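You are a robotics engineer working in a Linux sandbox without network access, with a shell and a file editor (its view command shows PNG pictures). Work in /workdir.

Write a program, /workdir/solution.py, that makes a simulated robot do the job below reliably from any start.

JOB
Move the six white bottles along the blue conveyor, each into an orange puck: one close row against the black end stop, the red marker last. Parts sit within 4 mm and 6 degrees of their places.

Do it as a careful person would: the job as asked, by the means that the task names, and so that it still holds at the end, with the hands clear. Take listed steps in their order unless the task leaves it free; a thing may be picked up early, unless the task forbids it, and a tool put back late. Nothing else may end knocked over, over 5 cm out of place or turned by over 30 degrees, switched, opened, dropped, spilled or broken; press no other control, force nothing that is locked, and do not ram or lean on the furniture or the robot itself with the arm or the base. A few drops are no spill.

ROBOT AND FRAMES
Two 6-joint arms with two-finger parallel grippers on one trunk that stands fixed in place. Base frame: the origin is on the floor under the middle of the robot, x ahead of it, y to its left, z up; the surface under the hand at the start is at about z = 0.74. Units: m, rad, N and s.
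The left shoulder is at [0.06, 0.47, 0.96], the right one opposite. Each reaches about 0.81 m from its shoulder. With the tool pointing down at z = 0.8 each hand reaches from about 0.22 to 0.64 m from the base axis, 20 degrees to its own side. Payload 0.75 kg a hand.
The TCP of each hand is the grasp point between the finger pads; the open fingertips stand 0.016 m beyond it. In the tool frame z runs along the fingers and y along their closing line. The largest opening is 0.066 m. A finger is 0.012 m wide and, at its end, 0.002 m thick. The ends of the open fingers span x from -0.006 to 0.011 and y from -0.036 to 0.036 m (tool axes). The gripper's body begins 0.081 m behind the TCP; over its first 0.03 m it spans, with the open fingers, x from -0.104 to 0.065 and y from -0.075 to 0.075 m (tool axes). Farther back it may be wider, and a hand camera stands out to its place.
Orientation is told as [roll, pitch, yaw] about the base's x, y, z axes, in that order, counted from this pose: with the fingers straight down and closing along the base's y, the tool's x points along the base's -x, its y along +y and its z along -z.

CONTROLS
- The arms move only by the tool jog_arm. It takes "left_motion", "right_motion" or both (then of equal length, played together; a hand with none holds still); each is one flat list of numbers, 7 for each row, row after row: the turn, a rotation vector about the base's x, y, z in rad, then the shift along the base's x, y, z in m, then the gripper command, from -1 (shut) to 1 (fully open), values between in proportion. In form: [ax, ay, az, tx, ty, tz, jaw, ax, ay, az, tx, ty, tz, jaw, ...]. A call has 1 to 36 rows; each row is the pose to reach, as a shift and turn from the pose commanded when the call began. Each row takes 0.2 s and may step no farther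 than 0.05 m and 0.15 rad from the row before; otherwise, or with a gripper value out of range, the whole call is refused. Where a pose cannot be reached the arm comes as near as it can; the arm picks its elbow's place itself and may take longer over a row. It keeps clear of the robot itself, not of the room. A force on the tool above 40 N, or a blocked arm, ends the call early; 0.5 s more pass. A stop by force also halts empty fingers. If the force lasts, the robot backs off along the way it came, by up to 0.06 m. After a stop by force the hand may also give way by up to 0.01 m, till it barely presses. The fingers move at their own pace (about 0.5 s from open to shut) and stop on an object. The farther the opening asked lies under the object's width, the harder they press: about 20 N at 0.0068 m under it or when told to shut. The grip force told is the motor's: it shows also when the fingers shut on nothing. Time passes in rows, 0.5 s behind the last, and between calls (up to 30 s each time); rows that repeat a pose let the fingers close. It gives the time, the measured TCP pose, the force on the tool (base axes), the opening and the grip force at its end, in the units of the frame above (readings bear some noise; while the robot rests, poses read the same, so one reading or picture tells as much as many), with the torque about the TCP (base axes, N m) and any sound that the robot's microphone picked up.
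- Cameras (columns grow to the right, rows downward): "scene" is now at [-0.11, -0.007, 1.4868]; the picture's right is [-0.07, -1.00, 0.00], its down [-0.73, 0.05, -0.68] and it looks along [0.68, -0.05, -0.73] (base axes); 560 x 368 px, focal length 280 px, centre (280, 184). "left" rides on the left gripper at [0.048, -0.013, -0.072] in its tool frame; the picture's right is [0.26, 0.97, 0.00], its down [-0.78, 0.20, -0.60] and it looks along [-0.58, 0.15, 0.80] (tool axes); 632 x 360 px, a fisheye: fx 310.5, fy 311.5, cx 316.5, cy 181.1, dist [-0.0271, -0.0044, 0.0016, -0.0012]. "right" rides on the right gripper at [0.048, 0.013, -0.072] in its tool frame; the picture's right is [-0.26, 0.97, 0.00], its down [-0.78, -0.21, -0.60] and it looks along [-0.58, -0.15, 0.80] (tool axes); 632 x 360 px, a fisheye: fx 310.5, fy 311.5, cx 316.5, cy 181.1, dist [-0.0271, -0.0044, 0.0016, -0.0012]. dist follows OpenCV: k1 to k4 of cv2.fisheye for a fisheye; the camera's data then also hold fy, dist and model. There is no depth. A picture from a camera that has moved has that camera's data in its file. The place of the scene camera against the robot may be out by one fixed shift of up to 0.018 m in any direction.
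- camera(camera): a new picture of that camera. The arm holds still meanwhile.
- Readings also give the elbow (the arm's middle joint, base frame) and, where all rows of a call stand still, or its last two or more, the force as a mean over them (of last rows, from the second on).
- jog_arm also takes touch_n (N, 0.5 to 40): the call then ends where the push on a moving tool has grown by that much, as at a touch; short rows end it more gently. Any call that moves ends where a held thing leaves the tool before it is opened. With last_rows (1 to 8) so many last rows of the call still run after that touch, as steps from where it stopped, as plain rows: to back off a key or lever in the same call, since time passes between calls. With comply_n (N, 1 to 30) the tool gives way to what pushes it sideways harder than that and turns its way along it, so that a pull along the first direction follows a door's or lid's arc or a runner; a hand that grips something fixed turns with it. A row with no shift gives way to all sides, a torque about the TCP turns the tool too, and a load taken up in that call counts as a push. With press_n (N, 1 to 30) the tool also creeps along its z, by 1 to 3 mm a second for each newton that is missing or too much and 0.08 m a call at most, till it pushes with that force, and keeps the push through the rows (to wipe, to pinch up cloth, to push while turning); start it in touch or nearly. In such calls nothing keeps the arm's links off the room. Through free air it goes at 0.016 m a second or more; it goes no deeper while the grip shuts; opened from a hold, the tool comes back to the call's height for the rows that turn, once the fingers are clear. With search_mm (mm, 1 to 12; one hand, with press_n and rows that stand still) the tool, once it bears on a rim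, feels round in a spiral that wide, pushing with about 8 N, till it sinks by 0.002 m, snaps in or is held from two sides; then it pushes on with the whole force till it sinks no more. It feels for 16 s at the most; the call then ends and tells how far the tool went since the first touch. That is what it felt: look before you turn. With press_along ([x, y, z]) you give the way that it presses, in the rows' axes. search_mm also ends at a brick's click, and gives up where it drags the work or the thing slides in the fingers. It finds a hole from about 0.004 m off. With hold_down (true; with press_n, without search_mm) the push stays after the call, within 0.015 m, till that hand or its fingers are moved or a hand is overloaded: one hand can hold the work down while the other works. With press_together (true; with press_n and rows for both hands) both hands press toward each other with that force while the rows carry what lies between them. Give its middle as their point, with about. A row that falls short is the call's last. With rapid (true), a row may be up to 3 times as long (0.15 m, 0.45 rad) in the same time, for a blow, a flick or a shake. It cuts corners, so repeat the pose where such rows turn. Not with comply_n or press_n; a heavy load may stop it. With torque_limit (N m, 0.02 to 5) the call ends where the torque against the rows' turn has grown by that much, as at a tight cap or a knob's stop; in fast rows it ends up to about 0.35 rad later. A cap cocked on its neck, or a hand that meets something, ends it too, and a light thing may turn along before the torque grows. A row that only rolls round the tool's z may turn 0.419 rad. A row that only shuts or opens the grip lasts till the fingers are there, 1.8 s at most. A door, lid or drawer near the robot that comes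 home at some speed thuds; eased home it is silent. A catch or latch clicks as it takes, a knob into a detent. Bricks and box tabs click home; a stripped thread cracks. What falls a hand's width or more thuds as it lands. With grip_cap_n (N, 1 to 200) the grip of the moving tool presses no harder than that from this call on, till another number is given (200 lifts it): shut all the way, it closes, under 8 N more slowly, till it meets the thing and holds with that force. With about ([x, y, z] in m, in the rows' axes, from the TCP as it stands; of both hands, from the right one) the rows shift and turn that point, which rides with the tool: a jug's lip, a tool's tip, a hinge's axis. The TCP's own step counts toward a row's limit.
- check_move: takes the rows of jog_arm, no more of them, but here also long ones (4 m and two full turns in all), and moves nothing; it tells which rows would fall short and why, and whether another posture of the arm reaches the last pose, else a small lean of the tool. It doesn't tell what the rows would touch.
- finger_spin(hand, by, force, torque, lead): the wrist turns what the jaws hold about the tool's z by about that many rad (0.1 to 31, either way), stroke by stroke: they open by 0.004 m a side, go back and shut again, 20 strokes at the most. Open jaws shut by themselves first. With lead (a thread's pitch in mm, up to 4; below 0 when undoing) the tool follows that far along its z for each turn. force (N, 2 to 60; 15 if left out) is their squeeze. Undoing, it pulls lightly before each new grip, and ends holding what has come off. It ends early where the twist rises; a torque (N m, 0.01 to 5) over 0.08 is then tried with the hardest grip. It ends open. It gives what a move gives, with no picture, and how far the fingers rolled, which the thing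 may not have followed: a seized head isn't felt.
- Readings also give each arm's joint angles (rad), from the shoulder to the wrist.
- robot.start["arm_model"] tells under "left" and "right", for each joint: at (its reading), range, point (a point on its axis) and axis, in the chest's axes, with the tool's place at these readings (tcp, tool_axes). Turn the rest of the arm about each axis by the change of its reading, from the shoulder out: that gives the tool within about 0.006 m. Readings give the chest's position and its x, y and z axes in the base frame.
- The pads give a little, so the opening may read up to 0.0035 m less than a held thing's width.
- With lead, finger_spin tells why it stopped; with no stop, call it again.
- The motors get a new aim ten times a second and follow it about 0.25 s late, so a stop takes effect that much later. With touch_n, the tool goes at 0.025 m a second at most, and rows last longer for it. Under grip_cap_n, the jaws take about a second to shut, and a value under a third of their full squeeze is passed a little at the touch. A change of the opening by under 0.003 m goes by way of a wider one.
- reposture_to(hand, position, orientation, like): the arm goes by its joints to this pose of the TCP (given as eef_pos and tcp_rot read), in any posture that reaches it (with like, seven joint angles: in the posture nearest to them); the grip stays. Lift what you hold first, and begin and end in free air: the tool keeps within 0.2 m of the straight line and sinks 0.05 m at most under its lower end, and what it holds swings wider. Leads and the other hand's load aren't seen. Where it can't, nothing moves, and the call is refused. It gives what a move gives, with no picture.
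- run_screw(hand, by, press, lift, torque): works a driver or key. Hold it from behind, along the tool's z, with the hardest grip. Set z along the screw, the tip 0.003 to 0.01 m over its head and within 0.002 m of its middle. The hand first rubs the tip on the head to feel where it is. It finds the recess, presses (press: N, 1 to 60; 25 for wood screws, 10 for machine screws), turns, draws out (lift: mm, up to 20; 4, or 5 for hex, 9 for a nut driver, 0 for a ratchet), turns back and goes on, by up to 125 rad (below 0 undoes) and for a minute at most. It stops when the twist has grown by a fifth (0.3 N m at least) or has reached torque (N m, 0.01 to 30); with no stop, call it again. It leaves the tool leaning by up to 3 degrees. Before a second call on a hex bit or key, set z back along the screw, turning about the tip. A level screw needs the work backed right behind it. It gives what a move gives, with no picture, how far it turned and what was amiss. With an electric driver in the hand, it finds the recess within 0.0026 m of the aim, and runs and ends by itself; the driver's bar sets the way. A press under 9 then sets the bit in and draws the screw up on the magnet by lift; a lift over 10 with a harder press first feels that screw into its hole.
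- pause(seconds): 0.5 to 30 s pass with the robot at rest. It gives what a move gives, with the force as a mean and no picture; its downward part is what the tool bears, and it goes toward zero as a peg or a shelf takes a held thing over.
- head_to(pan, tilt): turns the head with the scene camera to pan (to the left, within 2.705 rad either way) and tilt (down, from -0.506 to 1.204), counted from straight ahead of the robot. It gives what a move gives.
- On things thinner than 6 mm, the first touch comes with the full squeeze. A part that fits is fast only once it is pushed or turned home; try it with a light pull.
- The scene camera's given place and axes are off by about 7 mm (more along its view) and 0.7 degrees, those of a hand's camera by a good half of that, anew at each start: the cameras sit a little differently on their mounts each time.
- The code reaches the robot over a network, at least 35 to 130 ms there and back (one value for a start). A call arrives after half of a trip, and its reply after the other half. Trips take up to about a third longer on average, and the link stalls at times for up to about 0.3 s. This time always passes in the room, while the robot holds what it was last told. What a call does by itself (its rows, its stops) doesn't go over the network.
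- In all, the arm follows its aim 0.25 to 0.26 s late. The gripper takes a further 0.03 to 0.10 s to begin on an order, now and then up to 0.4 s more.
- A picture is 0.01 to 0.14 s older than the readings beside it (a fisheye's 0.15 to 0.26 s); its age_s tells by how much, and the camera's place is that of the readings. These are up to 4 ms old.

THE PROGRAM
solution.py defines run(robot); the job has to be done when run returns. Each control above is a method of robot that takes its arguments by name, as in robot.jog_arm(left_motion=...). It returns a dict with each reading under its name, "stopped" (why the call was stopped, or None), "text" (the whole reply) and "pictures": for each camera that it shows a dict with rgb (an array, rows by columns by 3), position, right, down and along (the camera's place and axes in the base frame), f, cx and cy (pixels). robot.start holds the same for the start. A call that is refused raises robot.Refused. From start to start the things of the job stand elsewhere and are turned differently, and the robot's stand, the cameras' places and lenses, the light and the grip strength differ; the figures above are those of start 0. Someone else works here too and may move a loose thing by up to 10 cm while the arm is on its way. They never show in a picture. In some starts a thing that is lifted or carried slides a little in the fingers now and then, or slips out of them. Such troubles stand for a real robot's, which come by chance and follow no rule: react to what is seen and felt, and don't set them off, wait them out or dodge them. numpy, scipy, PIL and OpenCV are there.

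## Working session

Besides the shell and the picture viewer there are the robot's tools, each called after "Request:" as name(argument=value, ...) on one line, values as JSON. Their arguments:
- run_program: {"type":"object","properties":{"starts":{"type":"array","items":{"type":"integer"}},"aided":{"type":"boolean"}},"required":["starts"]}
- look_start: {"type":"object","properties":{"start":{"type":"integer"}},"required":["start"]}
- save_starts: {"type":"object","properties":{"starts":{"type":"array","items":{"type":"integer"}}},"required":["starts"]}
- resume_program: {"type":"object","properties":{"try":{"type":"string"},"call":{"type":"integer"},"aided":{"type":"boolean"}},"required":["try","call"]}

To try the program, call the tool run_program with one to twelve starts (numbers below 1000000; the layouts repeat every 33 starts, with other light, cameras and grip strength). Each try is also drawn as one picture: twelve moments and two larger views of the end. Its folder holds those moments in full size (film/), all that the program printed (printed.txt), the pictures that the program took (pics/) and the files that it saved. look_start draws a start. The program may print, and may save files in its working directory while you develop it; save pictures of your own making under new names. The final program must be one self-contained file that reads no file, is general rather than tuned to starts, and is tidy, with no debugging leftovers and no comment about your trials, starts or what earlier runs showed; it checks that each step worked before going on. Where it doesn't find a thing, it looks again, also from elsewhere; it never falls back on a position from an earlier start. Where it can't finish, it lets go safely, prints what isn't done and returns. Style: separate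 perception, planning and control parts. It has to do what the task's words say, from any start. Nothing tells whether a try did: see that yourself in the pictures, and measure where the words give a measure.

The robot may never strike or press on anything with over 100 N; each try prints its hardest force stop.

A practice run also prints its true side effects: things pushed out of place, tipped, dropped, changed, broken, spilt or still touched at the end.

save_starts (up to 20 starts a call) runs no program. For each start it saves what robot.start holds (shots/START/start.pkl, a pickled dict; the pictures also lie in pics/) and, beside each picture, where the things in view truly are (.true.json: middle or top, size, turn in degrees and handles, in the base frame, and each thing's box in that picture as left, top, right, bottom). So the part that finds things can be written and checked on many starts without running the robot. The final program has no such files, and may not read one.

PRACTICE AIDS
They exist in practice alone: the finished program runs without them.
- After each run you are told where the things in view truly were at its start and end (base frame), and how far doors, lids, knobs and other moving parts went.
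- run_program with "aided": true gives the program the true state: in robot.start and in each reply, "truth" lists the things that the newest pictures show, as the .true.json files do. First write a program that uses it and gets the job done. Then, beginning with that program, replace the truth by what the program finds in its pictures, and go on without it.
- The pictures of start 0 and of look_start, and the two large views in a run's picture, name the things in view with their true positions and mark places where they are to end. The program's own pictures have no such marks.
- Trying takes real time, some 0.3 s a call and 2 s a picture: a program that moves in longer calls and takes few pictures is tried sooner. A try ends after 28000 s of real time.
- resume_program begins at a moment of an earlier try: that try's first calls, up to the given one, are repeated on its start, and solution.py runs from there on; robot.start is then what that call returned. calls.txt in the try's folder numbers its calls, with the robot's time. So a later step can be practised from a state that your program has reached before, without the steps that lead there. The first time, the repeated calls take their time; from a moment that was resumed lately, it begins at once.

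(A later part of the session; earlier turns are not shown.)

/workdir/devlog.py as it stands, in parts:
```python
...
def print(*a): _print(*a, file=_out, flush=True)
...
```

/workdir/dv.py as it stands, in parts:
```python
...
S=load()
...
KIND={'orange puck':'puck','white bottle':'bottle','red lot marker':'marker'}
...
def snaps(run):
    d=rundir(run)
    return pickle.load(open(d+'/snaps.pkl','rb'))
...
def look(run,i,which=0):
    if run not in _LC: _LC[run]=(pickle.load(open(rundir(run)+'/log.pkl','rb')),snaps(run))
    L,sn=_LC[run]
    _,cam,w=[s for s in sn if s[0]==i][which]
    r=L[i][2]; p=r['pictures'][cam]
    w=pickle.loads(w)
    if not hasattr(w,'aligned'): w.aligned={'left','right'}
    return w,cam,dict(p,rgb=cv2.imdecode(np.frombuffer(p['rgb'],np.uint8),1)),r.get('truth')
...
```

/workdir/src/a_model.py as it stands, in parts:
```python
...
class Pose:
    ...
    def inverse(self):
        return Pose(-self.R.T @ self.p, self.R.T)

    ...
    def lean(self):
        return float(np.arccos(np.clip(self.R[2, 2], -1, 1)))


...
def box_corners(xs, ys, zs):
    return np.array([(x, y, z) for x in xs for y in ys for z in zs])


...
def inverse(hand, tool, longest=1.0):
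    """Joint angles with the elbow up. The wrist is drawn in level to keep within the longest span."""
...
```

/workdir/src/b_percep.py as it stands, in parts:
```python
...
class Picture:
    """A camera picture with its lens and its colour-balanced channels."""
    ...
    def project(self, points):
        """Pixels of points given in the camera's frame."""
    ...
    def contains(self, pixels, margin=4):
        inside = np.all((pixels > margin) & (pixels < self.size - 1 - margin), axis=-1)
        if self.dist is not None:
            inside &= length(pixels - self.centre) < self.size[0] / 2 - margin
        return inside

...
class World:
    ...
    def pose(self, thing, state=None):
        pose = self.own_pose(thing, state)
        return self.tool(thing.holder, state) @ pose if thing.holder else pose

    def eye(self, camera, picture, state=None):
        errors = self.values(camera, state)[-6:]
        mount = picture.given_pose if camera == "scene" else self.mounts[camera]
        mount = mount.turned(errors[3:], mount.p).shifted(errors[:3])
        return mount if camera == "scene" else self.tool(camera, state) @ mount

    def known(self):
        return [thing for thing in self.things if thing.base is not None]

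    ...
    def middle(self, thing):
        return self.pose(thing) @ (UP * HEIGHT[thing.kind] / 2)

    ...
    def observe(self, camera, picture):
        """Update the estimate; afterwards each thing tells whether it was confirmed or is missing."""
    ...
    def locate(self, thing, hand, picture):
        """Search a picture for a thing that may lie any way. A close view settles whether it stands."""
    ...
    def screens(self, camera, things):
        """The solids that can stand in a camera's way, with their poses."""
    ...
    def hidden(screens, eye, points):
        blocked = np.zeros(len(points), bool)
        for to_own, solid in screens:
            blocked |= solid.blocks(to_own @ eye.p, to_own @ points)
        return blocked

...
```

```bash
cd /workdir && cat > t20.py <<'E'
from dv import *
def fix(w):
    for t in w.things+[w.belt]:
        for k,v in (('upset',False),('fallen',False),('shown',0)):
            if not hasattr(t,k): setattr(t,k,v)
ims=[]
for run in sys.argv[1:]:
    for i,cam,_ in snaps(run):
        if cam=='scene' or i<24: continue
        w,cam,data,truth=look(run,i); fix(w); pic=S.Picture(data)
        w.observe(cam,pic); eye=w.eye(cam,pic)
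        odd=[x for x in truth if x['name'] in KIND and (x['tilt']>3 or abs(x['centre'][2]-0.828)<0.002) and x['centre'][0]<w.pose(w.belt).p[0]+0.05]
        odd=[x for x in odd if pic.contains(pic.project(eye.inverse()@np.array(x['centre'])),15) and np.linalg.norm(eye.p-x['centre'])<0.45]
        used=[]; todo=[]
        for x in odd:
            t=min((t for t in w.known() if t.kind==KIND[x['name']] and t not in used),key=lambda t:min(np.linalg.norm(w.middle(t)-x['centre']),0.045 if t.missing else 9))
            used.append(t); t.upset=True; todo.append((t,x,t.missing))
        for t,x,m in todo: t.missing=True
        for t,x,m in todo:
            hid=w.hidden(w.screens(cam,[w.belt]),eye,np.array([x['centre']])+S.box_corners((-.012,.012),(-.012,.012),(0,.012))).mean()
            t0=time.time(); w.locate(t,cam,pic); dt=time.time()-t0
            s=f"{run[4:]}:{i} {t.kind} d{np.linalg.norm(eye.p-x['centre']):.2f} hid{hid:.1f} tilt{x['tilt']} {'M' if m else 'a'} {dt:.1f}s "
            if t.missing: s+='-- not found'
            else:
                y=min((y for y in truth if KIND.get(y['name'])==t.kind),key=lambda y:np.linalg.norm(w.middle(t)-y['centre']))
                s+=f"{'F' if t.fallen else 'S'} err {(w.middle(t)-y['centre'])*1000} lean {np.degrees(w.pose(t).lean()):.0f}/{y['tilt']} sup {t.support}/{t.shown}"
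                if abs(np.degrees(w.pose(t).lean())-y['tilt'])>10 or np.linalg.norm(w.middle(t)-y['centre'])>0.015: s+=' <<<<'
            if hid<0.9 or not t.missing: print(s,flush=True)
E
(python3 t20.py 014_start0 014_start2 014_start4 > /tmp/a.txt 2>&1 &  python3 t20.py 014_start7 014_start9 014_start3 > /tmp/b.txt 2>&1; wait); cat /tmp/a.txt /tmp/b.txt
```

```text
start0:40 puck d0.17 hid0.0 tilt18 a 1.6s F err [-0.7 -3.5  3.2] lean 146/18 sup 36/44 <<<<
start0:42 puck d0.21 hid0.0 tilt18 a 1.8s F err [-4.7 -0.3  1.3] lean 18/18 sup 52/58
start0:44 puck d0.22 hid0.0 tilt18 a 1.9s F err [-3.4 -0.  -1.4] lean 18/18 sup 54/56
start0:46 puck d0.18 hid0.0 tilt18 a 1.8s F err [-2.9  0.5 -0.7] lean 18/18 sup 53/58
start0:56 puck d0.39 hid0.0 tilt18 a 2.0s F err [-2.1 -3.8 -1.1] lean 17/18 sup 55/57
start0:62 puck d0.38 hid0.0 tilt18 a 2.1s F err [-3.  -4.1 -0.5] lean 17/18 sup 56/58
start0:65 puck d0.29 hid0.0 tilt18 a 1.9s F err [ 9.1 -1.2  2.1] lean 170/18 sup 35/47 <<<<
start0:72 puck d0.20 hid0.0 tilt18 a 1.9s F err [-1.5 -1.7 -0.5] lean 161/18 sup 44/44 <<<<
start0:74 puck d0.22 hid0.0 tilt18 a 2.1s F err [-2.9 -1.9  1.5] lean 117/18 sup 32/39 <<<<
start0:74 puck d0.27 hid0.0 tilt180 a 1.5s -- not found
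start0:76 puck d0.27 hid0.8 tilt18 a 1.5s F err [-1.8 -0.5  1.6] lean 178/180 sup 44/44
start0:76 puck d0.26 hid0.0 tilt180 a 1.2s -- not found
start0:78 puck d0.21 hid0.9 tilt18 a 1.5s F err [-1.6 -0.3  0.5] lean 179/180 sup 43/44
start0:78 puck d0.18 hid0.0 tilt180 a 1.2s -- not found
start0:81 puck d0.37 hid0.0 tilt180 a 1.7s F err [-2.2 -0.1  1.7] lean 180/180 sup 44/44
start0:88 puck d0.43 hid1.0 tilt18 a 1.6s F err [-2.8 -0.3  1.2] lean 179/180 sup 37/37
start0:88 puck d0.37 hid0.0 tilt180 a 0.9s -- not found
start0:90 puck d0.39 hid1.0 tilt18 a 1.6s F err [-1.7 -1.3  0.5] lean 177/180 sup 44/44
start0:90 puck d0.33 hid0.0 tilt180 a 1.0s -- not found
start0:92 puck d0.43 hid1.0 tilt180 a 1.2s F err [-6.4  1.2  1.7] lean 17/18 sup 58/58
start0:92 marker d0.33 hid0.0 tilt101 M 1.0s F err [-8.1 -3.1 -4.6] lean 101/101 sup 64/68
start0:94 puck d0.39 hid0.0 tilt180 a 1.7s F err [-1.4 -1.8  1. ] lean 179/180 sup 44/44
start0:94 marker d0.18 hid0.0 tilt101 M 0.7s F err [-2.7  0.6 -0.2] lean 101/101 sup 43/44
start0:101 puck d0.20 hid0.0 tilt18 a 2.1s F err [-2.6  0.2  1.3] lean 18/18 sup 52/58
start0:101 puck d0.29 hid0.0 tilt180 a 1.6s -- not found
start0:107 puck d0.20 hid0.0 tilt18 a 1.9s F err [-0.9  0.2  0.6] lean 18/18 sup 50/52
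start0:107 puck d0.20 hid0.0 tilt180 a 1.4s F err [-1.8  0.3  1.2] lean 179/180 sup 41/44
start0:110 marker d0.21 hid0.0 tilt101 a 0.7s F err [-2.9  0.1 -0.5] lean 101/101 sup 49/49
start2:58 bottle d0.26 hid0.0 tilt90 M 0.7s F err [-0.6  3.2 -2.5] lean 90/90 sup 55/56
start2:60 bottle d0.31 hid0.5 tilt90 M 0.6s -- not found
start2:62 bottle d0.23 hid0.0 tilt90 M 0.9s F err [ 0.7  2.8 -1.4] lean 91/90 sup 61/62
start2:72 bottle d0.32 hid0.0 tilt90 M 0.6s F err [-0.3 11.2 -5.4] lean 93/90 sup 40/42
start2:74 puck d0.26 hid0.0 tilt54 M 1.2s F err [-1.6  1.4  2.6] lean 55/54 sup 44/51
start2:74 bottle d0.39 hid0.5 tilt90 M 0.5s F err [79.5 10.8 -1.9] lean 99/90 sup 17/18 <<<<
start2:76 bottle d0.31 hid0.0 tilt90 M 0.5s F err [ 67.3 -22.1  20.2] lean 128/90 sup 16/18 <<<<
start2:78 puck d0.18 hid0.0 tilt54 M 1.2s F err [-2.7  2.3  0.4] lean 55/54 sup 52/58
start2:78 bottle d0.32 hid0.2 tilt90 M 0.4s -- not found
start2:81 bottle d0.24 hid0.8 tilt90 M 0.5s F err [ 4.1 -0.6 -4.6] lean 92/90 sup 44/46
start2:88 marker d0.19 hid0.0 tilt18 M 1.0s F err [-4.   4.   0.8] lean 18/18 sup 43/43
start2:90 bottle d0.27 hid0.0 tilt90 M 0.2s -- not found
start2:90 marker d0.21 hid0.0 tilt18 a 1.1s F err [-0.2  3.4  0.1] lean 18/18 sup 56/56
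start2:92 bottle d0.29 hid0.1 tilt90 M 0.8s F err [-1.7  0.2 -1.7] lean 90/90 sup 46/59
start2:92 marker d0.21 hid0.2 tilt18 a 1.0s F err [-0.7  1.5 -0.5] lean 18/18 sup 45/45
start2:94 puck d0.36 hid0.0 tilt54 M 1.1s F err [-1.1  6.2  1.6] lean 40/54 sup 55/55 <<<<
start2:94 marker d0.20 hid0.0 tilt18 a 1.1s F err [-1.5  2.4 -0.5] lean 18/18 sup 56/56
start2:104 puck d0.20 hid0.0 tilt54 a 1.3s F err [-1.3  4.2  2.2] lean 125/54 sup 44/44 <<<<
start2:104 bottle d0.35 hid0.0 tilt90 M 0.6s F err [ 5.6 12.8 -6.3] lean 92/90 sup 40/47 <<<<
start2:107 puck d0.28 hid0.4 tilt54 a 1.2s -- not found
start2:107 bottle d0.21 hid0.0 tilt90 M 0.6s F err [0.4 5.1 0.2] lean 90/90 sup 60/60
start2:107 marker d0.21 hid0.5 tilt18 a 0.1s -- not found
start2:109 marker d0.21 hid0.0 tilt18 a 1.1s F err [ 1.9  4.6 -0.9] lean 19/18 sup 56/56
start4:26 bottle d0.24 hid0.0 tilt90 M 0.8s F err [ 1.1  5.3 -0.7] lean 91/90 sup 58/58
start4:28 bottle d0.29 hid0.0 tilt90 M 2.1s F err [-1.4  1.2 -3. ] lean 91/90 sup 61/62
start4:30 bottle d0.23 hid0.0 tilt90 M 0.9s F err [ 0.1  3.4 -0.9] lean 91/90 sup 62/62
start4:40 bottle d0.31 hid0.0 tilt90 M 0.6s F err [ 0.   8.7 -3.9] lean 91/90 sup 56/62
start4:46 bottle d0.27 hid0.8 tilt90 M 0.3s -- not found
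start4:58 bottle d0.26 hid0.0 tilt90 M 0.7s F err [ 3.4  4.6 -2.9] lean 91/90 sup 49/50
start4:62 bottle d0.23 hid0.0 tilt90 M 0.9s F err [ 3.1  5.1 -0.7] lean 90/90 sup 61/62
start4:65 bottle d0.29 hid0.2 tilt90 a 0.8s F err [ 4.8  4.8 -0.8] lean 89/90 sup 47/50
start4:72 puck d0.15 hid0.0 tilt0 M 1.7s F err [ 5.8  3.2 -0.2] lean 1/0 sup 58/58
start4:74 puck d0.20 hid0.0 tilt0 M 1.8s F err [4.9 3.1 1.2] lean 1/0 sup 57/58
start4:76 puck d0.21 hid0.0 tilt0 M 1.8s F err [5.6 3.2 0. ] lean 1/0 sup 57/57
start4:78 bottle d0.27 hid0.0 tilt90 a 0.7s F err [ 4.2  9.4 -6.9] lean 89/90 sup 38/45
start4:78 puck d0.18 hid0.0 tilt0 M 1.8s F err [5.3 4.  0.9] lean 1/0 sup 57/58
start4:81 bottle d0.24 hid0.0 tilt90 a 0.4s -- not found
start4:81 puck d0.32 hid0.0 tilt0 M 2.0s F err [5.7 1.8 0.5] lean 2/0 sup 57/58
start4:91 bottle d0.20 hid0.0 tilt90 a 0.6s F err [ 6.   3.8 -1.1] lean 91/90 sup 58/62
start4:91 puck d0.17 hid0.0 tilt0 M 1.7s -- not found
start4:91 marker d0.25 hid0.0 tilt101 a 0.6s F err [ 3.4  4.  -0.7] lean 101/101 sup 40/40
start4:94 marker d0.20 hid0.9 tilt101 a 0.3s F err [ 4.   3.1 -1.1] lean 100/101 sup 34/34
start7:26 bottle d0.26 hid0.0 tilt90 M 0.6s -- not found
start7:28 bottle d0.30 hid0.0 tilt90 M 1.4s F err [-0.4 -1.3 -4.2] lean 92/90 sup 59/62
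start7:30 bottle d0.18 hid0.0 tilt90 M 0.8s F err [ 1.7 -0.7 -0.5] lean 91/90 sup 55/56
start7:40 puck d0.26 hid0.0 tilt90 M 1.6s F err [-0.1 -0.9  3. ] lean 86/90 sup 42/44
start7:40 bottle d0.40 hid0.0 tilt90 M 0.9s F err [-53.6 -37.3  13.2] lean 77/90 sup 17/19 <<<<
start7:42 puck d0.32 hid0.1 tilt90 M 1.5s F err [ 0.2  1.1 -0.4] lean 86/90 sup 32/33
start7:44 puck d0.26 hid0.0 tilt90 M 1.6s F err [ 1.1 -0.4  2.1] lean 90/90 sup 42/44
start7:46 puck d0.20 hid0.0 tilt90 M 1.6s F err [ 1.5 -0.   1.4] lean 89/90 sup 42/44
start7:49 puck d0.40 hid0.0 tilt90 a 2.0s F err [ 1.8 -1.2 -0.6] lean 89/90 sup 32/34
start7:56 puck d0.40 hid0.0 tilt90 a 1.8s F err [1.8 0.1 1.2] lean 89/90 sup 44/45
start7:58 puck d0.35 hid0.0 tilt90 a 1.8s F err [ 2.  -2.4  0.1] lean 89/90 sup 45/45
start7:58 bottle d0.25 hid0.0 tilt90 M 0.8s F err [ 3.6  0.4 -2.5] lean 92/90 sup 54/55
start7:58 bottle d0.26 hid0.0 tilt90 M 0.8s F err [ 3.3  1.1 -1.5] lean 92/90 sup 57/62
start7:60 puck d0.45 hid0.5 tilt90 a 1.5s F err [ 1.7 46.9 71.7] lean 99/0 sup 14/18 <<<<
start7:60 bottle d0.27 hid0.0 tilt90 M 1.1s -- not found
start7:62 bottle d0.21 hid0.0 tilt90 M 1.0s F err [ 1.8  0.5 -0.9] lean 92/90 sup 57/58
start7:62 bottle d0.20 hid0.0 tilt90 M 0.9s F err [ 1.7 -0.4 -0.9] lean 92/90 sup 57/58
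start7:65 puck d0.21 hid1.0 tilt90 a 1.0s F err [1.1 4.  0.6] lean 179/0 sup 44/44 <<<<
start7:72 bottle d0.33 hid0.0 tilt90 M 0.8s F err [ 1.6  6.4 -3. ] lean 92/90 sup 58/61
start7:72 puck d0.17 hid0.0 tilt19 a 1.8s F err [ 1.7  1.3 -0.2] lean 19/19 sup 56/58
start7:72 bottle d0.41 hid0.0 tilt90 M 0.3s -- not found
start7:74 puck d0.26 hid0.0 tilt90 M 2.1s F err [-0.5  0.3  1.6] lean 19/19 sup 53/58
start7:74 puck d0.22 hid0.0 tilt19 a 1.6s F err [-2.6  1.5  1.7] lean 100/90 sup 34/40
start7:76 puck d0.24 hid0.0 tilt90 M 2.1s F err [1.  0.  0.9] lean 18/19 sup 56/58
start7:76 puck d0.23 hid0.0 tilt19 a 1.7s F err [ 3.7 -1.5 -0.7] lean 90/90 sup 52/58
start7:78 puck d0.22 hid0.0 tilt90 M 2.0s F err [0.2 1.1 2.1] lean 19/19 sup 56/58
start7:78 bottle d0.34 hid0.0 tilt90 M 0.8s F err [ 3.4  7.9 -3.4] lean 92/90 sup 57/62
start7:78 puck d0.19 hid0.0 tilt19 a 1.6s F err [2.7 0.5 1.5] lean 91/90 sup 34/36
start7:78 bottle d0.42 hid0.0 tilt90 M 0.6s F err [33.9 31.5  9.3] lean 67/90 sup 24/33 <<<<
start7:81 bottle d0.28 hid0.0 tilt90 M 1.2s F err [ 2.  -0.5  0.8] lean 91/90 sup 53/54
start7:81 bottle d0.21 hid0.0 tilt90 M 1.1s -- not found
start7:88 puck d0.36 hid0.0 tilt90 M 2.6s F err [ 0.7 -0.8 -0.1] lean 19/19 sup 55/55
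start7:88 puck d0.34 hid0.0 tilt19 a 1.7s F err [ 2.3 -2.4 -1.2] lean 89/90 sup 44/45
start7:90 puck d0.32 hid0.0 tilt90 M 1.6s F err [ 1.6 -1.5  1.2] lean 90/90 sup 45/47
start7:90 bottle d0.25 hid0.0 tilt90 M 0.7s F err [ 2.7 -1.7 -2.1] lean 94/90 sup 50/51
start7:90 bottle d0.26 hid0.0 tilt90 M 0.7s F err [ 2.3 -1.6 -0.3] lean 92/90 sup 53/61
start7:92 puck d0.40 hid0.8 tilt90 M 2.1s F err [ 0.6 -0.6  0.7] lean 19/19 sup 58/58
start7:92 bottle d0.28 hid0.0 tilt90 M 0.9s F err [ 0.  -2.4 -2.9] lean 93/90 sup 54/58
start7:92 puck d0.38 hid0.0 tilt19 a 1.3s F err [-2.5 24.4 20.7] lean 149/90 sup 14/15 <<<<
start7:92 marker d0.36 hid0.2 tilt101 M 0.6s -- not found
start7:94 puck d0.32 hid0.2 tilt90 a 1.5s F err [ 6.3 -2.5 -1.9] lean 92/90 sup 32/32
start7:94 bottle d0.25 hid0.0 tilt90 M 0.9s F err [ 3.9 -1.2 -1.3] lean 91/90 sup 70/72
start7:94 marker d0.18 hid0.0 tilt101 M 0.7s F err [ 2.7 -3.4 -2.9] lean 101/101 sup 61/61
start7:101 puck d0.21 hid0.0 tilt90 a 1.7s F err [3.6 0.2 0.2] lean 90/90 sup 41/44
start7:101 puck d0.19 hid0.4 tilt19 a 1.4s F err [2.8 2.1 0.3] lean 19/19 sup 32/32
start7:101 marker d0.27 hid0.0 tilt101 a 0.7s F err [-2.6  5.3 -3.2] lean 96/101 sup 44/56
start7:104 bottle d0.20 hid0.0 tilt90 M 0.7s F err [ 5.1  1.3 -1.5] lean 92/90 sup 62/62
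start7:104 bottle d0.21 hid0.0 tilt90 M 0.6s F err [ 4.8  2.1 -1.2] lean 92/90 sup 55/62
start7:107 puck d0.24 hid0.0 tilt90 a 1.6s F err [1.  0.1 2.5] lean 19/19 sup 52/58
start7:107 puck d0.21 hid0.0 tilt19 a 1.2s F err [ 3.2 -0.2  1.2] lean 92/90 sup 41/44
start7:107 marker d0.32 hid0.0 tilt101 a 0.4s F err [-2.4  3.4 -0.2] lean 101/101 sup 30/33
start7:110 bottle d0.23 hid1.0 tilt90 M 0.6s F err [ 3.9  0.7 -2.3] lean 91/90 sup 62/62
start7:110 bottle d0.20 hid0.0 tilt90 M 0.2s -- not found
start7:112 puck d0.35 hid0.0 tilt90 a 1.6s F err [2.  0.7 0.7] lean 161/19 sup 36/36 <<<<
start7:112 bottle d0.31 hid0.0 tilt90 M 0.8s F err [ 6.4  0.1 -1.6] lean 92/90 sup 58/59
start7:112 puck d0.37 hid0.0 tilt19 a 1.3s F err [ 5.9 -2.6  0.6] lean 92/90 sup 46/51
start7:112 bottle d0.33 hid0.0 tilt90 M 0.8s F err [ 6.8 -0.7 -2. ] lean 93/90 sup 50/58
start7:112 marker d0.23 hid0.0 tilt101 a 0.7s F err [ 5.2 -2.6 -3.2] lean 102/101 sup 68/68
start9:42 puck d0.26 hid0.0 tilt180 a 1.1s -- not found
start9:44 puck d0.25 hid0.0 tilt180 a 1.1s F err [1.7 0.7 5.6] lean 166/180 sup 38/38 <<<<
start9:46 puck d0.18 hid0.0 tilt180 a 1.3s F err [0.8 1.5 0.8] lean 180/180 sup 44/44
start9:65 puck d0.17 hid0.5 tilt180 a 1.4s F err [0.6 3.5 0.9] lean 179/180 sup 30/32
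start9:72 puck d0.16 hid0.0 tilt20 a 1.8s F err [ 5.6  6.3 -4.8] lean 78/20 sup 27/31 <<<<
start9:74 puck d0.22 hid0.0 tilt20 a 1.8s F err [-0.4 -0.1  1.1] lean 19/20 sup 53/58
start9:76 puck d0.21 hid0.0 tilt20 a 2.0s F err [ 0.1 -0.6  0.8] lean 19/20 sup 55/58
start9:78 puck d0.18 hid0.0 tilt20 a 1.7s F err [-3.  -0.3  2.5] lean 156/20 sup 32/39 <<<<
start9:88 puck d0.33 hid0.0 tilt20 a 1.8s F err [-0.8 -0.7  0.6] lean 19/20 sup 57/58
start9:88 marker d0.23 hid0.0 tilt95 M 1.2s F err [ 0.2 -0.9 -1.8] lean 96/95 sup 68/68
start9:90 puck d0.29 hid0.8 tilt20 a 1.2s -- not found
start9:90 marker d0.25 hid0.0 tilt95 M 1.2s F err [-0.8 -0.2 -0.9] lean 96/95 sup 54/59
start9:92 puck d0.38 hid0.2 tilt20 a 1.6s F err [-3.3  1.2  2. ] lean 20/20 sup 42/42
start9:92 marker d0.25 hid1.0 tilt95 M 0.7s F err [-24.2 -21.2 -23.5] lean 132/95 sup 26/35 <<<<
start9:94 puck d0.35 hid0.0 tilt20 a 1.8s F err [-1.1 -1.9  0.3] lean 20/20 sup 58/58
start9:94 marker d0.23 hid0.0 tilt95 M 1.1s F err [-0.5 -1.3 -0.8] lean 95/95 sup 52/52
start9:101 puck d0.20 hid0.0 tilt180 a 1.4s F err [-1.8 -1.9  1.4] lean 179/180 sup 44/44
start9:104 marker d0.22 hid0.0 tilt95 a 1.1s F err [-3.1 -0.8  1.1] lean 96/95 sup 46/47
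start9:107 puck d0.20 hid0.0 tilt20 a 1.6s F err [-4.7 -3.1  4.8] lean 157/20 sup 37/44 <<<<
start9:107 marker d0.36 hid0.0 tilt95 a 0.7s F err [ 1.7  5.9 -3.5] lean 95/95 sup 43/45
start9:110 marker d0.22 hid0.0 tilt95 a 0.7s F err [ 0.4 -0.8  0.3] lean 96/95 sup 42/42
start9:112 puck d0.32 hid0.0 tilt20 a 1.7s F err [-1.4 -2.5 -0.4] lean 19/20 sup 58/58
start9:112 marker d0.24 hid0.0 tilt95 a 1.1s F err [-0.9 -1.  -1.4] lean 95/95 sup 67/68
start3:26 bottle d0.25 hid0.0 tilt90 M 0.5s F err [ 6.2  1.6 -2.6] lean 93/90 sup 46/49
start3:28 bottle d0.28 hid0.0 tilt90 M 0.7s F err [ 3.8 -2.2 -1.7] lean 92/90 sup 57/59
start3:30 bottle d0.18 hid0.0 tilt90 M 0.7s F err [ 3.6 -2.2  0.4] lean 90/90 sup 62/62
start3:40 puck d0.16 hid0.0 tilt21 a 1.7s F err [ 2.5 -3.8  0.2] lean 21/21 sup 55/58
start3:42 puck d0.21 hid0.0 tilt21 a 1.7s F err [ 0.2 -4.9  1.3] lean 21/21 sup 54/58
start3:44 puck d0.21 hid0.0 tilt21 a 1.7s F err [ 1.3 -3.8  0.2] lean 21/21 sup 57/58
start3:46 puck d0.17 hid0.0 tilt21 a 1.6s F err [ 0.  -3.7  0.9] lean 21/21 sup 53/58
start3:58 bottle d0.25 hid0.0 tilt90 M 0.6s F err [ 6.2 -2.1 -2.2] lean 91/90 sup 61/62
start3:60 bottle d0.31 hid0.1 tilt90 M 0.8s F err [ 3.4 -3.  -3.1] lean 92/90 sup 61/62
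start3:60 bottle d0.29 hid0.0 tilt90 M 0.8s F err [ 5.8 10.3 26.1] lean 107/90 sup 37/42 <<<<
start3:62 bottle d0.23 hid0.0 tilt90 M 0.8s F err [ 5.  -1.4 -1.4] lean 91/90 sup 62/62
start3:62 bottle d0.23 hid0.0 tilt90 M 0.7s F err [ 5.1 -1.9 -2.2] lean 91/90 sup 43/43
start3:64 puck d0.43 hid0.0 tilt21 a 1.9s F err [ 13.8 -14.6   8.3] lean 172/21 sup 39/44 <<<<
start3:64 bottle d0.26 hid0.5 tilt90 M 0.7s -- not found
start3:64 bottle d0.31 hid0.0 tilt90 M 0.7s -- not found
start3:74 puck d0.37 hid1.0 tilt21 a 1.3s F err [ 3.3 -0.1  0.7] lean 179/180 sup 44/44
start3:74 bottle d0.26 hid0.0 tilt90 M 0.7s F err [ 4.3  4.9 -3.9] lean 91/90 sup 54/57
start3:74 bottle d0.28 hid0.0 tilt90 M 0.6s F err [ 3.8  3.6 -1.9] lean 91/90 sup 55/60
start3:74 puck d0.26 hid0.0 tilt180 a 0.8s -- not found
start3:76 bottle d0.25 hid0.0 tilt90 M 0.6s F err [ 4.2 -2.7 -2. ] lean 91/90 sup 56/57
start3:76 puck d0.28 hid0.0 tilt180 a 1.4s F err [ 3.5 -2.3  2.5] lean 174/180 sup 44/44
start3:78 puck d0.36 hid1.0 tilt21 a 1.2s F err [ 3.  -0.2  1.2] lean 176/180 sup 44/44
start3:78 bottle d0.23 hid0.0 tilt90 M 0.6s -- not found
start3:78 puck d0.21 hid0.0 tilt180 a 0.3s -- not found
start3:80 bottle d0.20 hid0.0 tilt90 M 0.9s -- not found
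start3:87 puck d0.42 hid0.0 tilt21 a 1.8s F err [ 2.3 -3.4 -0.2] lean 21/21 sup 55/58
start3:89 puck d0.39 hid1.0 tilt21 a 1.7s F err [ 4.1 -1.4  2.4] lean 177/180 sup 41/44
start3:89 bottle d0.27 hid0.0 tilt90 M 0.7s F err [ 9.5  1.4 -5. ] lean 94/90 sup 57/62
start3:89 bottle d0.30 hid0.0 tilt90 M 0.5s -- not found
start3:89 puck d0.27 hid0.0 tilt180 a 1.1s -- not found
start3:89 marker d0.23 hid0.0 tilt66 M 1.0s F err [ 7.  -0.2 -3.1] lean 68/66 sup 39/39
start3:91 puck d0.29 hid0.8 tilt180 a 1.4s F err [ 5.8 -1.8 -1.1] lean 172/180 sup 18/22
start3:91 marker d0.24 hid0.0 tilt66 M 1.2s F err [ 6.   0.1 -0.4] lean 66/66 sup 49/53
start3:93 puck d0.42 hid1.0 tilt21 a 1.5s F err [ 3.3 -0.   2.4] lean 162/180 sup 40/44 <<<<
start3:93 bottle d0.22 hid0.0 tilt90 M 1.0s F err [ 9.1 -0.4 -2.1] lean 91/90 sup 67/72
start3:93 bottle d0.26 hid0.0 tilt90 M 0.9s F err [ 8.8 -1.7 -1.1] lean 91/90 sup 59/62
start3:93 puck d0.26 hid0.0 tilt180 a 0.2s -- not found
start3:93 marker d0.20 hid0.0 tilt66 M 0.8s F err [ 7.4 -1.5 -0.1] lean 66/66 sup 39/43
start3:100 puck d0.20 hid0.0 tilt21 M 2.0s F err [ 2.7 -3.2  1.3] lean 21/21 sup 53/58
start3:103 bottle d0.21 hid0.0 tilt90 M 0.8s F err [ 7.2 -1.5 -1.1] lean 91/90 sup 71/72
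start3:105 bottle d0.19 hid0.0 tilt90 M 0.8s F err [ 6.4  1.3 -0.7] lean 90/90 sup 61/72
start3:105 bottle d0.21 hid0.0 tilt90 M 0.7s F err [ 7.5  1.4 -1.5] lean 91/90 sup 46/46
start3:105 puck d0.27 hid0.1 tilt180 a 1.3s F err [ 12.8 -17.8   6.9] lean 119/180 sup 15/21 <<<<
start3:105 marker d0.21 hid0.0 tilt66 a 1.0s F err [ 6.4  2.2 -0.5] lean 66/66 sup 43/49
start3:107 puck d0.36 hid1.0 tilt21 M 1.3s F err [ 5.1 -1.2  0.4] lean 179/180 sup 42/44
start3:107 bottle d0.25 hid0.0 tilt90 M 0.7s F err [ 9.5 -0.1 -3. ] lean 93/90 sup 54/57
start3:107 bottle d0.29 hid0.0 tilt90 M 0.8s F err [10.8  1.  -3.3] lean 92/90 sup 56/62
start3:107 puck d0.24 hid0.0 tilt180 a 0.9s -- not found
start3:107 marker d0.20 hid0.0 tilt66 a 0.8s F err [ 7.4 -0.5 -3.6] lean 72/66 sup 41/49
start3:109 puck d0.41 hid1.0 tilt21 M 1.4s F err [ 6.5 -1.3 -1. ] lean 178/180 sup 27/27
start3:109 bottle d0.23 hid0.0 tilt90 M 0.8s F err [ 8.  -0.9 -0.6] lean 91/90 sup 56/60
start3:109 bottle d0.28 hid0.0 tilt90 M 0.8s F err [ 8.2 -0.9 -0.4] lean 91/90 sup 52/53
start3:109 puck d0.26 hid0.2 tilt180 a 0.4s -- not found
start3:109 marker d0.20 hid0.0 tilt66 a 0.8s -- not found
```

```bash
cd /workdir && ls && wc -l src/*.py && cat build.sh && cat src/a_model.py
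```

```text
__pycache__
an1.py
an2.py
an3.py
an4.py
an5.py
an6.py
an7.py
an8.py
build.sh
devlog.py
dv.py
e1.py
ed.py
exp1.py
exp2.py
exp3.py
exp4.py
exp5.py
geo.py
jl.py
pics
runs
shots
snap.py
solution.py
src
src_008
src_009
src_012
start0
t1.py
t10.py
t11.py
t12.py
t13.py
t14.py
t15.py
t16.py
t17.py
t18.py
t19.py
t2.py
t20.py
t3.py
t4.py
t5.py
t6.py
t7.py
t8.py
t9.py
tr.py
v
  201 src/a_model.py
  862 src/b_percep.py
  315 src/c_plan.py
  311 src/d_ctrl.py
  172 src/e_job.py
 1861 total
cd /workdir; if [ "$1" = final ]; then cat src/[a-e]_*.py > solution.py; else cat src/[a-e]_*.py devlog.py > solution.py; fi; python3 -m py_compile solution.py; wc -l solution.py
"""Build a close row of bottles in pucks against the conveyor's end stop, the red marker last."""
from collections import namedtuple
from functools import partial

import cv2
import numpy as np
from scipy.ndimage import gaussian_filter1d, map_coordinates
from scipy.spatial import ConvexHull
from scipy.spatial.transform import Rotation

# ======================================================================================
# Geometry: poses, the arms' kinematics and the shapes of the things
# ======================================================================================

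HANDS = ("right", "left")
UP = np.array([0.0, 0.0, 1.0])


def turn(vector):
    return cv2.Rodrigues(np.asarray(vector, float))[0]


def turn_vector(matrix):
    return Rotation.from_matrix(matrix).as_rotvec()


def about_y(angle):
    c, s = np.cos(angle), np.sin(angle)
    return np.array([[c, 0, s], [0, 1, 0], [-s, 0, c]])


def about_z(angle):
    c, s = np.cos(angle), np.sin(angle)
    return np.array([[c, -s, 0], [s, c, 0], [0, 0, 1]])


def length(vector):
    return np.linalg.norm(vector, axis=-1)


def sideways(vector):
    return length(vector[..., :2])


def unit(vector):
    return vector / np.maximum(length(vector), 1e-12)[..., None]


class Pose:
    """A rigid placement. `a @ b` chains poses, `a @ points` carries points."""

    def __init__(self, p=(0, 0, 0), R=None):
        self.p = np.array(p, float)
        self.R = np.eye(3) if R is None else R

    def __matmul__(self, other):
        if isinstance(other, Pose):
            return Pose(self.p + self.R @ other.p, self.R @ other.R)
        return np.asarray(other, float) @ self.R.T + self.p

    def inverse(self):
        return Pose(-self.R.T @ self.p, self.R.T)

    def shifted(self, shift):
        return Pose(self.p + shift, self.R)

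    def turned(self, vector, pivot):
        rotation = turn(vector)
        return Pose(pivot + rotation @ (self.p - pivot), rotation @ self.R)

    def toward(self, other, share):
        return Pose(self.p + share * (other.p - self.p), turn(share * self.turn_to(other)) @ self.R)

    def turn_to(self, other):
        return turn_vector(other.R @ self.R.T)

    def lean(self):
        return float(np.arccos(np.clip(self.R[2, 2], -1, 1)))


def along_axis(point, axis):
    """A pose at the point whose z runs along the axis."""
    x = unit(np.cross(axis, np.eye(3)[np.argmin(np.abs(axis))]))
    return Pose(point, np.column_stack([x, np.cross(axis, x), axis]))


class Solid:
    """A convex body, for telling what hides what."""

    def __init__(self, corners):
        self.planes = np.unique(ConvexHull(corners).equations.round(7), axis=0)

    def blocks(self, eye, points):
        """Which of the sight lines from the eye to the points pass through the body."""
        slope = (points - eye) @ self.planes[:, :3].T
        reach = -(self.planes[:, :3] @ eye + self.planes[:, 3]) / np.where(slope == 0, 1e-12, slope)
        enter = np.where(slope < 0, reach, 0.0).max(axis=1)
        return enter < np.where(slope >= 0, reach, 1.0).min(axis=1).clip(max=1.0)


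def box_corners(xs, ys, zs):
    return np.array([(x, y, z) for x in xs for y in ys for z in zs])


def ring(radius, z, angles):
    return np.stack([radius * np.cos(angles), radius * np.sin(angles), np.full(np.shape(angles), z)], -1)


def prism(radius, low, high):
    angles = np.linspace(0, 2 * np.pi, 12, endpoint=False)
    return Solid(np.vstack([ring(radius, low, angles), ring(radius, high, angles)]))


SHOULDER = {"left": np.array([0.06, 0.47, 0.96]), "right": np.array([0.06, -0.47, 0.96])}
UPPER_ARM = np.array([0.05955, 0.0, 0.3])
FOREARM = 0.3
WRIST_TO_TCP = 0.19974
ELBOW_OFFSET = np.arctan2(UPPER_ARM[0], UPPER_ARM[2])
TOOL_DOWN = np.diag([-1.0, 1.0, -1.0])
MAX_OPENING = 0.066


def links(hand, q):
    """Poses of the upper arm, the forearm and the tool."""
    upper = Pose(SHOULDER[hand], about_z(q[0]) @ about_y(q[1]))
    fore = Pose(upper @ UPPER_ARM, upper.R @ about_y(q[2]))
    R = fore.R @ about_z(q[3]) @ about_y(q[4]) @ about_z(q[5])
    return upper, fore, Pose(fore.p + FOREARM * fore.R[:, 2] + WRIST_TO_TCP * R[:, 2], R)


def forward(hand, q):
    return links(hand, q)[2]


def inverse(hand, tool, longest=1.0):
    """Joint angles with the elbow up. The wrist is drawn in level to keep within the longest span."""
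    wrist = tool.p - WRIST_TO_TCP * tool.R[:, 2] - SHOULDER[hand]
    wrist[:2] *= min(1.0, np.sqrt(max(longest ** 2 - wrist[2] ** 2, 0.01)) / sideways(wrist))
    span, upper = length(wrist), length(UPPER_ARM)
    lift = np.arccos(np.clip((upper ** 2 + span ** 2 - FOREARM ** 2) / (2 * upper * span), -1, 1))
    bend = np.arccos(np.clip((span ** 2 - upper ** 2 - FOREARM ** 2) / (2 * upper * FOREARM), -1, 1))
    q0 = np.arctan2(wrist[1], wrist[0])
    q1 = np.arctan2(length(wrist[:2]), wrist[2]) - lift - ELBOW_OFFSET
    q2 = bend + ELBOW_OFFSET
    M = (about_z(q0) @ about_y(q1 + q2)).T @ tool.R
    return np.array([q0, q1, q2, np.arctan2(M[1, 2], M[0, 2]), np.arccos(np.clip(M[2, 2], -1, 1)),
                     np.arctan2(M[2, 1], -M[2, 0])])


def tool_axes(heading, tilt):
    """Fingers closing level; they point down, swung out by tilt toward the heading."""
    return about_z(heading) @ about_y(-tilt) @ TOOL_DOWN


def read_tool(reply, hand):
    R = Rotation.from_euler("xyz", reply[hand + "_tcp_rot"]).as_matrix() @ TOOL_DOWN
    return Pose(reply[hand + "_eef_pos"], R)


# The finger on the tool's +y side, y counted from half the opening.
PAD = np.array([0.0029, 0.0, 0.011])
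FINGER_BACK = np.array([[-0.0021, -0.0003, 0.016], [-0.0244, 0.0055, -0.05]])
FINGER_END = np.array([[-0.0021, -0.0003, 0.016], [0.0078, -0.0003, 0.016]])
FINGER_FRONT = np.array([[0.0078, 0.0007, 0.016], [0.0195, 0.0235, -0.04]])
FINGER_CORNERS = np.vstack([box_corners((-0.003, 0.009), (-0.001, 0.002), (0.0165,)),
                            box_corners((-0.025, 0.021), (0.004, 0.025), (-0.04,))])
KNUCKLE_CORNERS = np.vstack([box_corners((-0.025, 0.022), (0.003, 0.032), (-0.036,)),
                             box_corners((-0.028, 0.028), (0.004, 0.034), (-0.046, -0.08))])
BODY_CORNERS = box_corners((-0.104, 0.065), (-0.075, 0.075), (-0.081, -0.111))

TABLE_Z = 0.74
BELT_Z = 0.802
BELT_LENGTH = 0.82
BELT_HALF_WIDTH = 0.028
FRAME_HALF_WIDTH = 0.036
RAIL_INNER, RAIL_OUTER, RAIL_FOOT, RAIL_TOP = 0.027, 0.0325, 0.004, 0.013
STOP_THICKNESS, STOP_GAP, STOP_HEIGHT = 0.012, 0.0035, 0.0352

PUCK_RADIUS, PUCK_HOLE, PUCK_HEIGHT, PUCK_FLOOR = 0.025, 0.0185, 0.028, 0.006
BOTTLE_RADIUS, LABEL_LOW, LABEL_HIGH = 0.0175, 0.0075, 0.0683
CAP_RADIUS, CAP_LOW, BOTTLE_HEIGHT = 0.014, 0.0817, 0.0964
STEM_RADIUS, MARKER_HEIGHT = 0.012, 0.096
BOTTLES = 6

# Each kind of thing as a stack of cylinders: radius, foot, top.
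SHAPES = {
    "puck": [(PUCK_RADIUS, 0.0, PUCK_HEIGHT)],
    "bottle": [(BOTTLE_RADIUS, 0.0, LABEL_HIGH), (CAP_RADIUS, CAP_LOW, BOTTLE_HEIGHT)],
    "marker": [(PUCK_RADIUS, 0.0, PUCK_HEIGHT), (STEM_RADIUS, PUCK_HEIGHT, MARKER_HEIGHT)],
}
HEIGHT = {kind: shape[-1][2] for kind, shape in SHAPES.items()}


def lowest(kind, foot, axis):
    """The height of a thing's lowest point."""
    return foot[..., 2] + np.min([z * axis[..., 2] - radius * sideways(axis) for radius, *ends in SHAPES[kind] for z in ends], axis=0)


def slot(index):
    """How far upstream of the stop the middle of a piece of the close row lies, with a hair's gap before each."""
    return PUCK_RADIUS + 0.0008 + index * (2 * PUCK_RADIUS + 0.00035)
```

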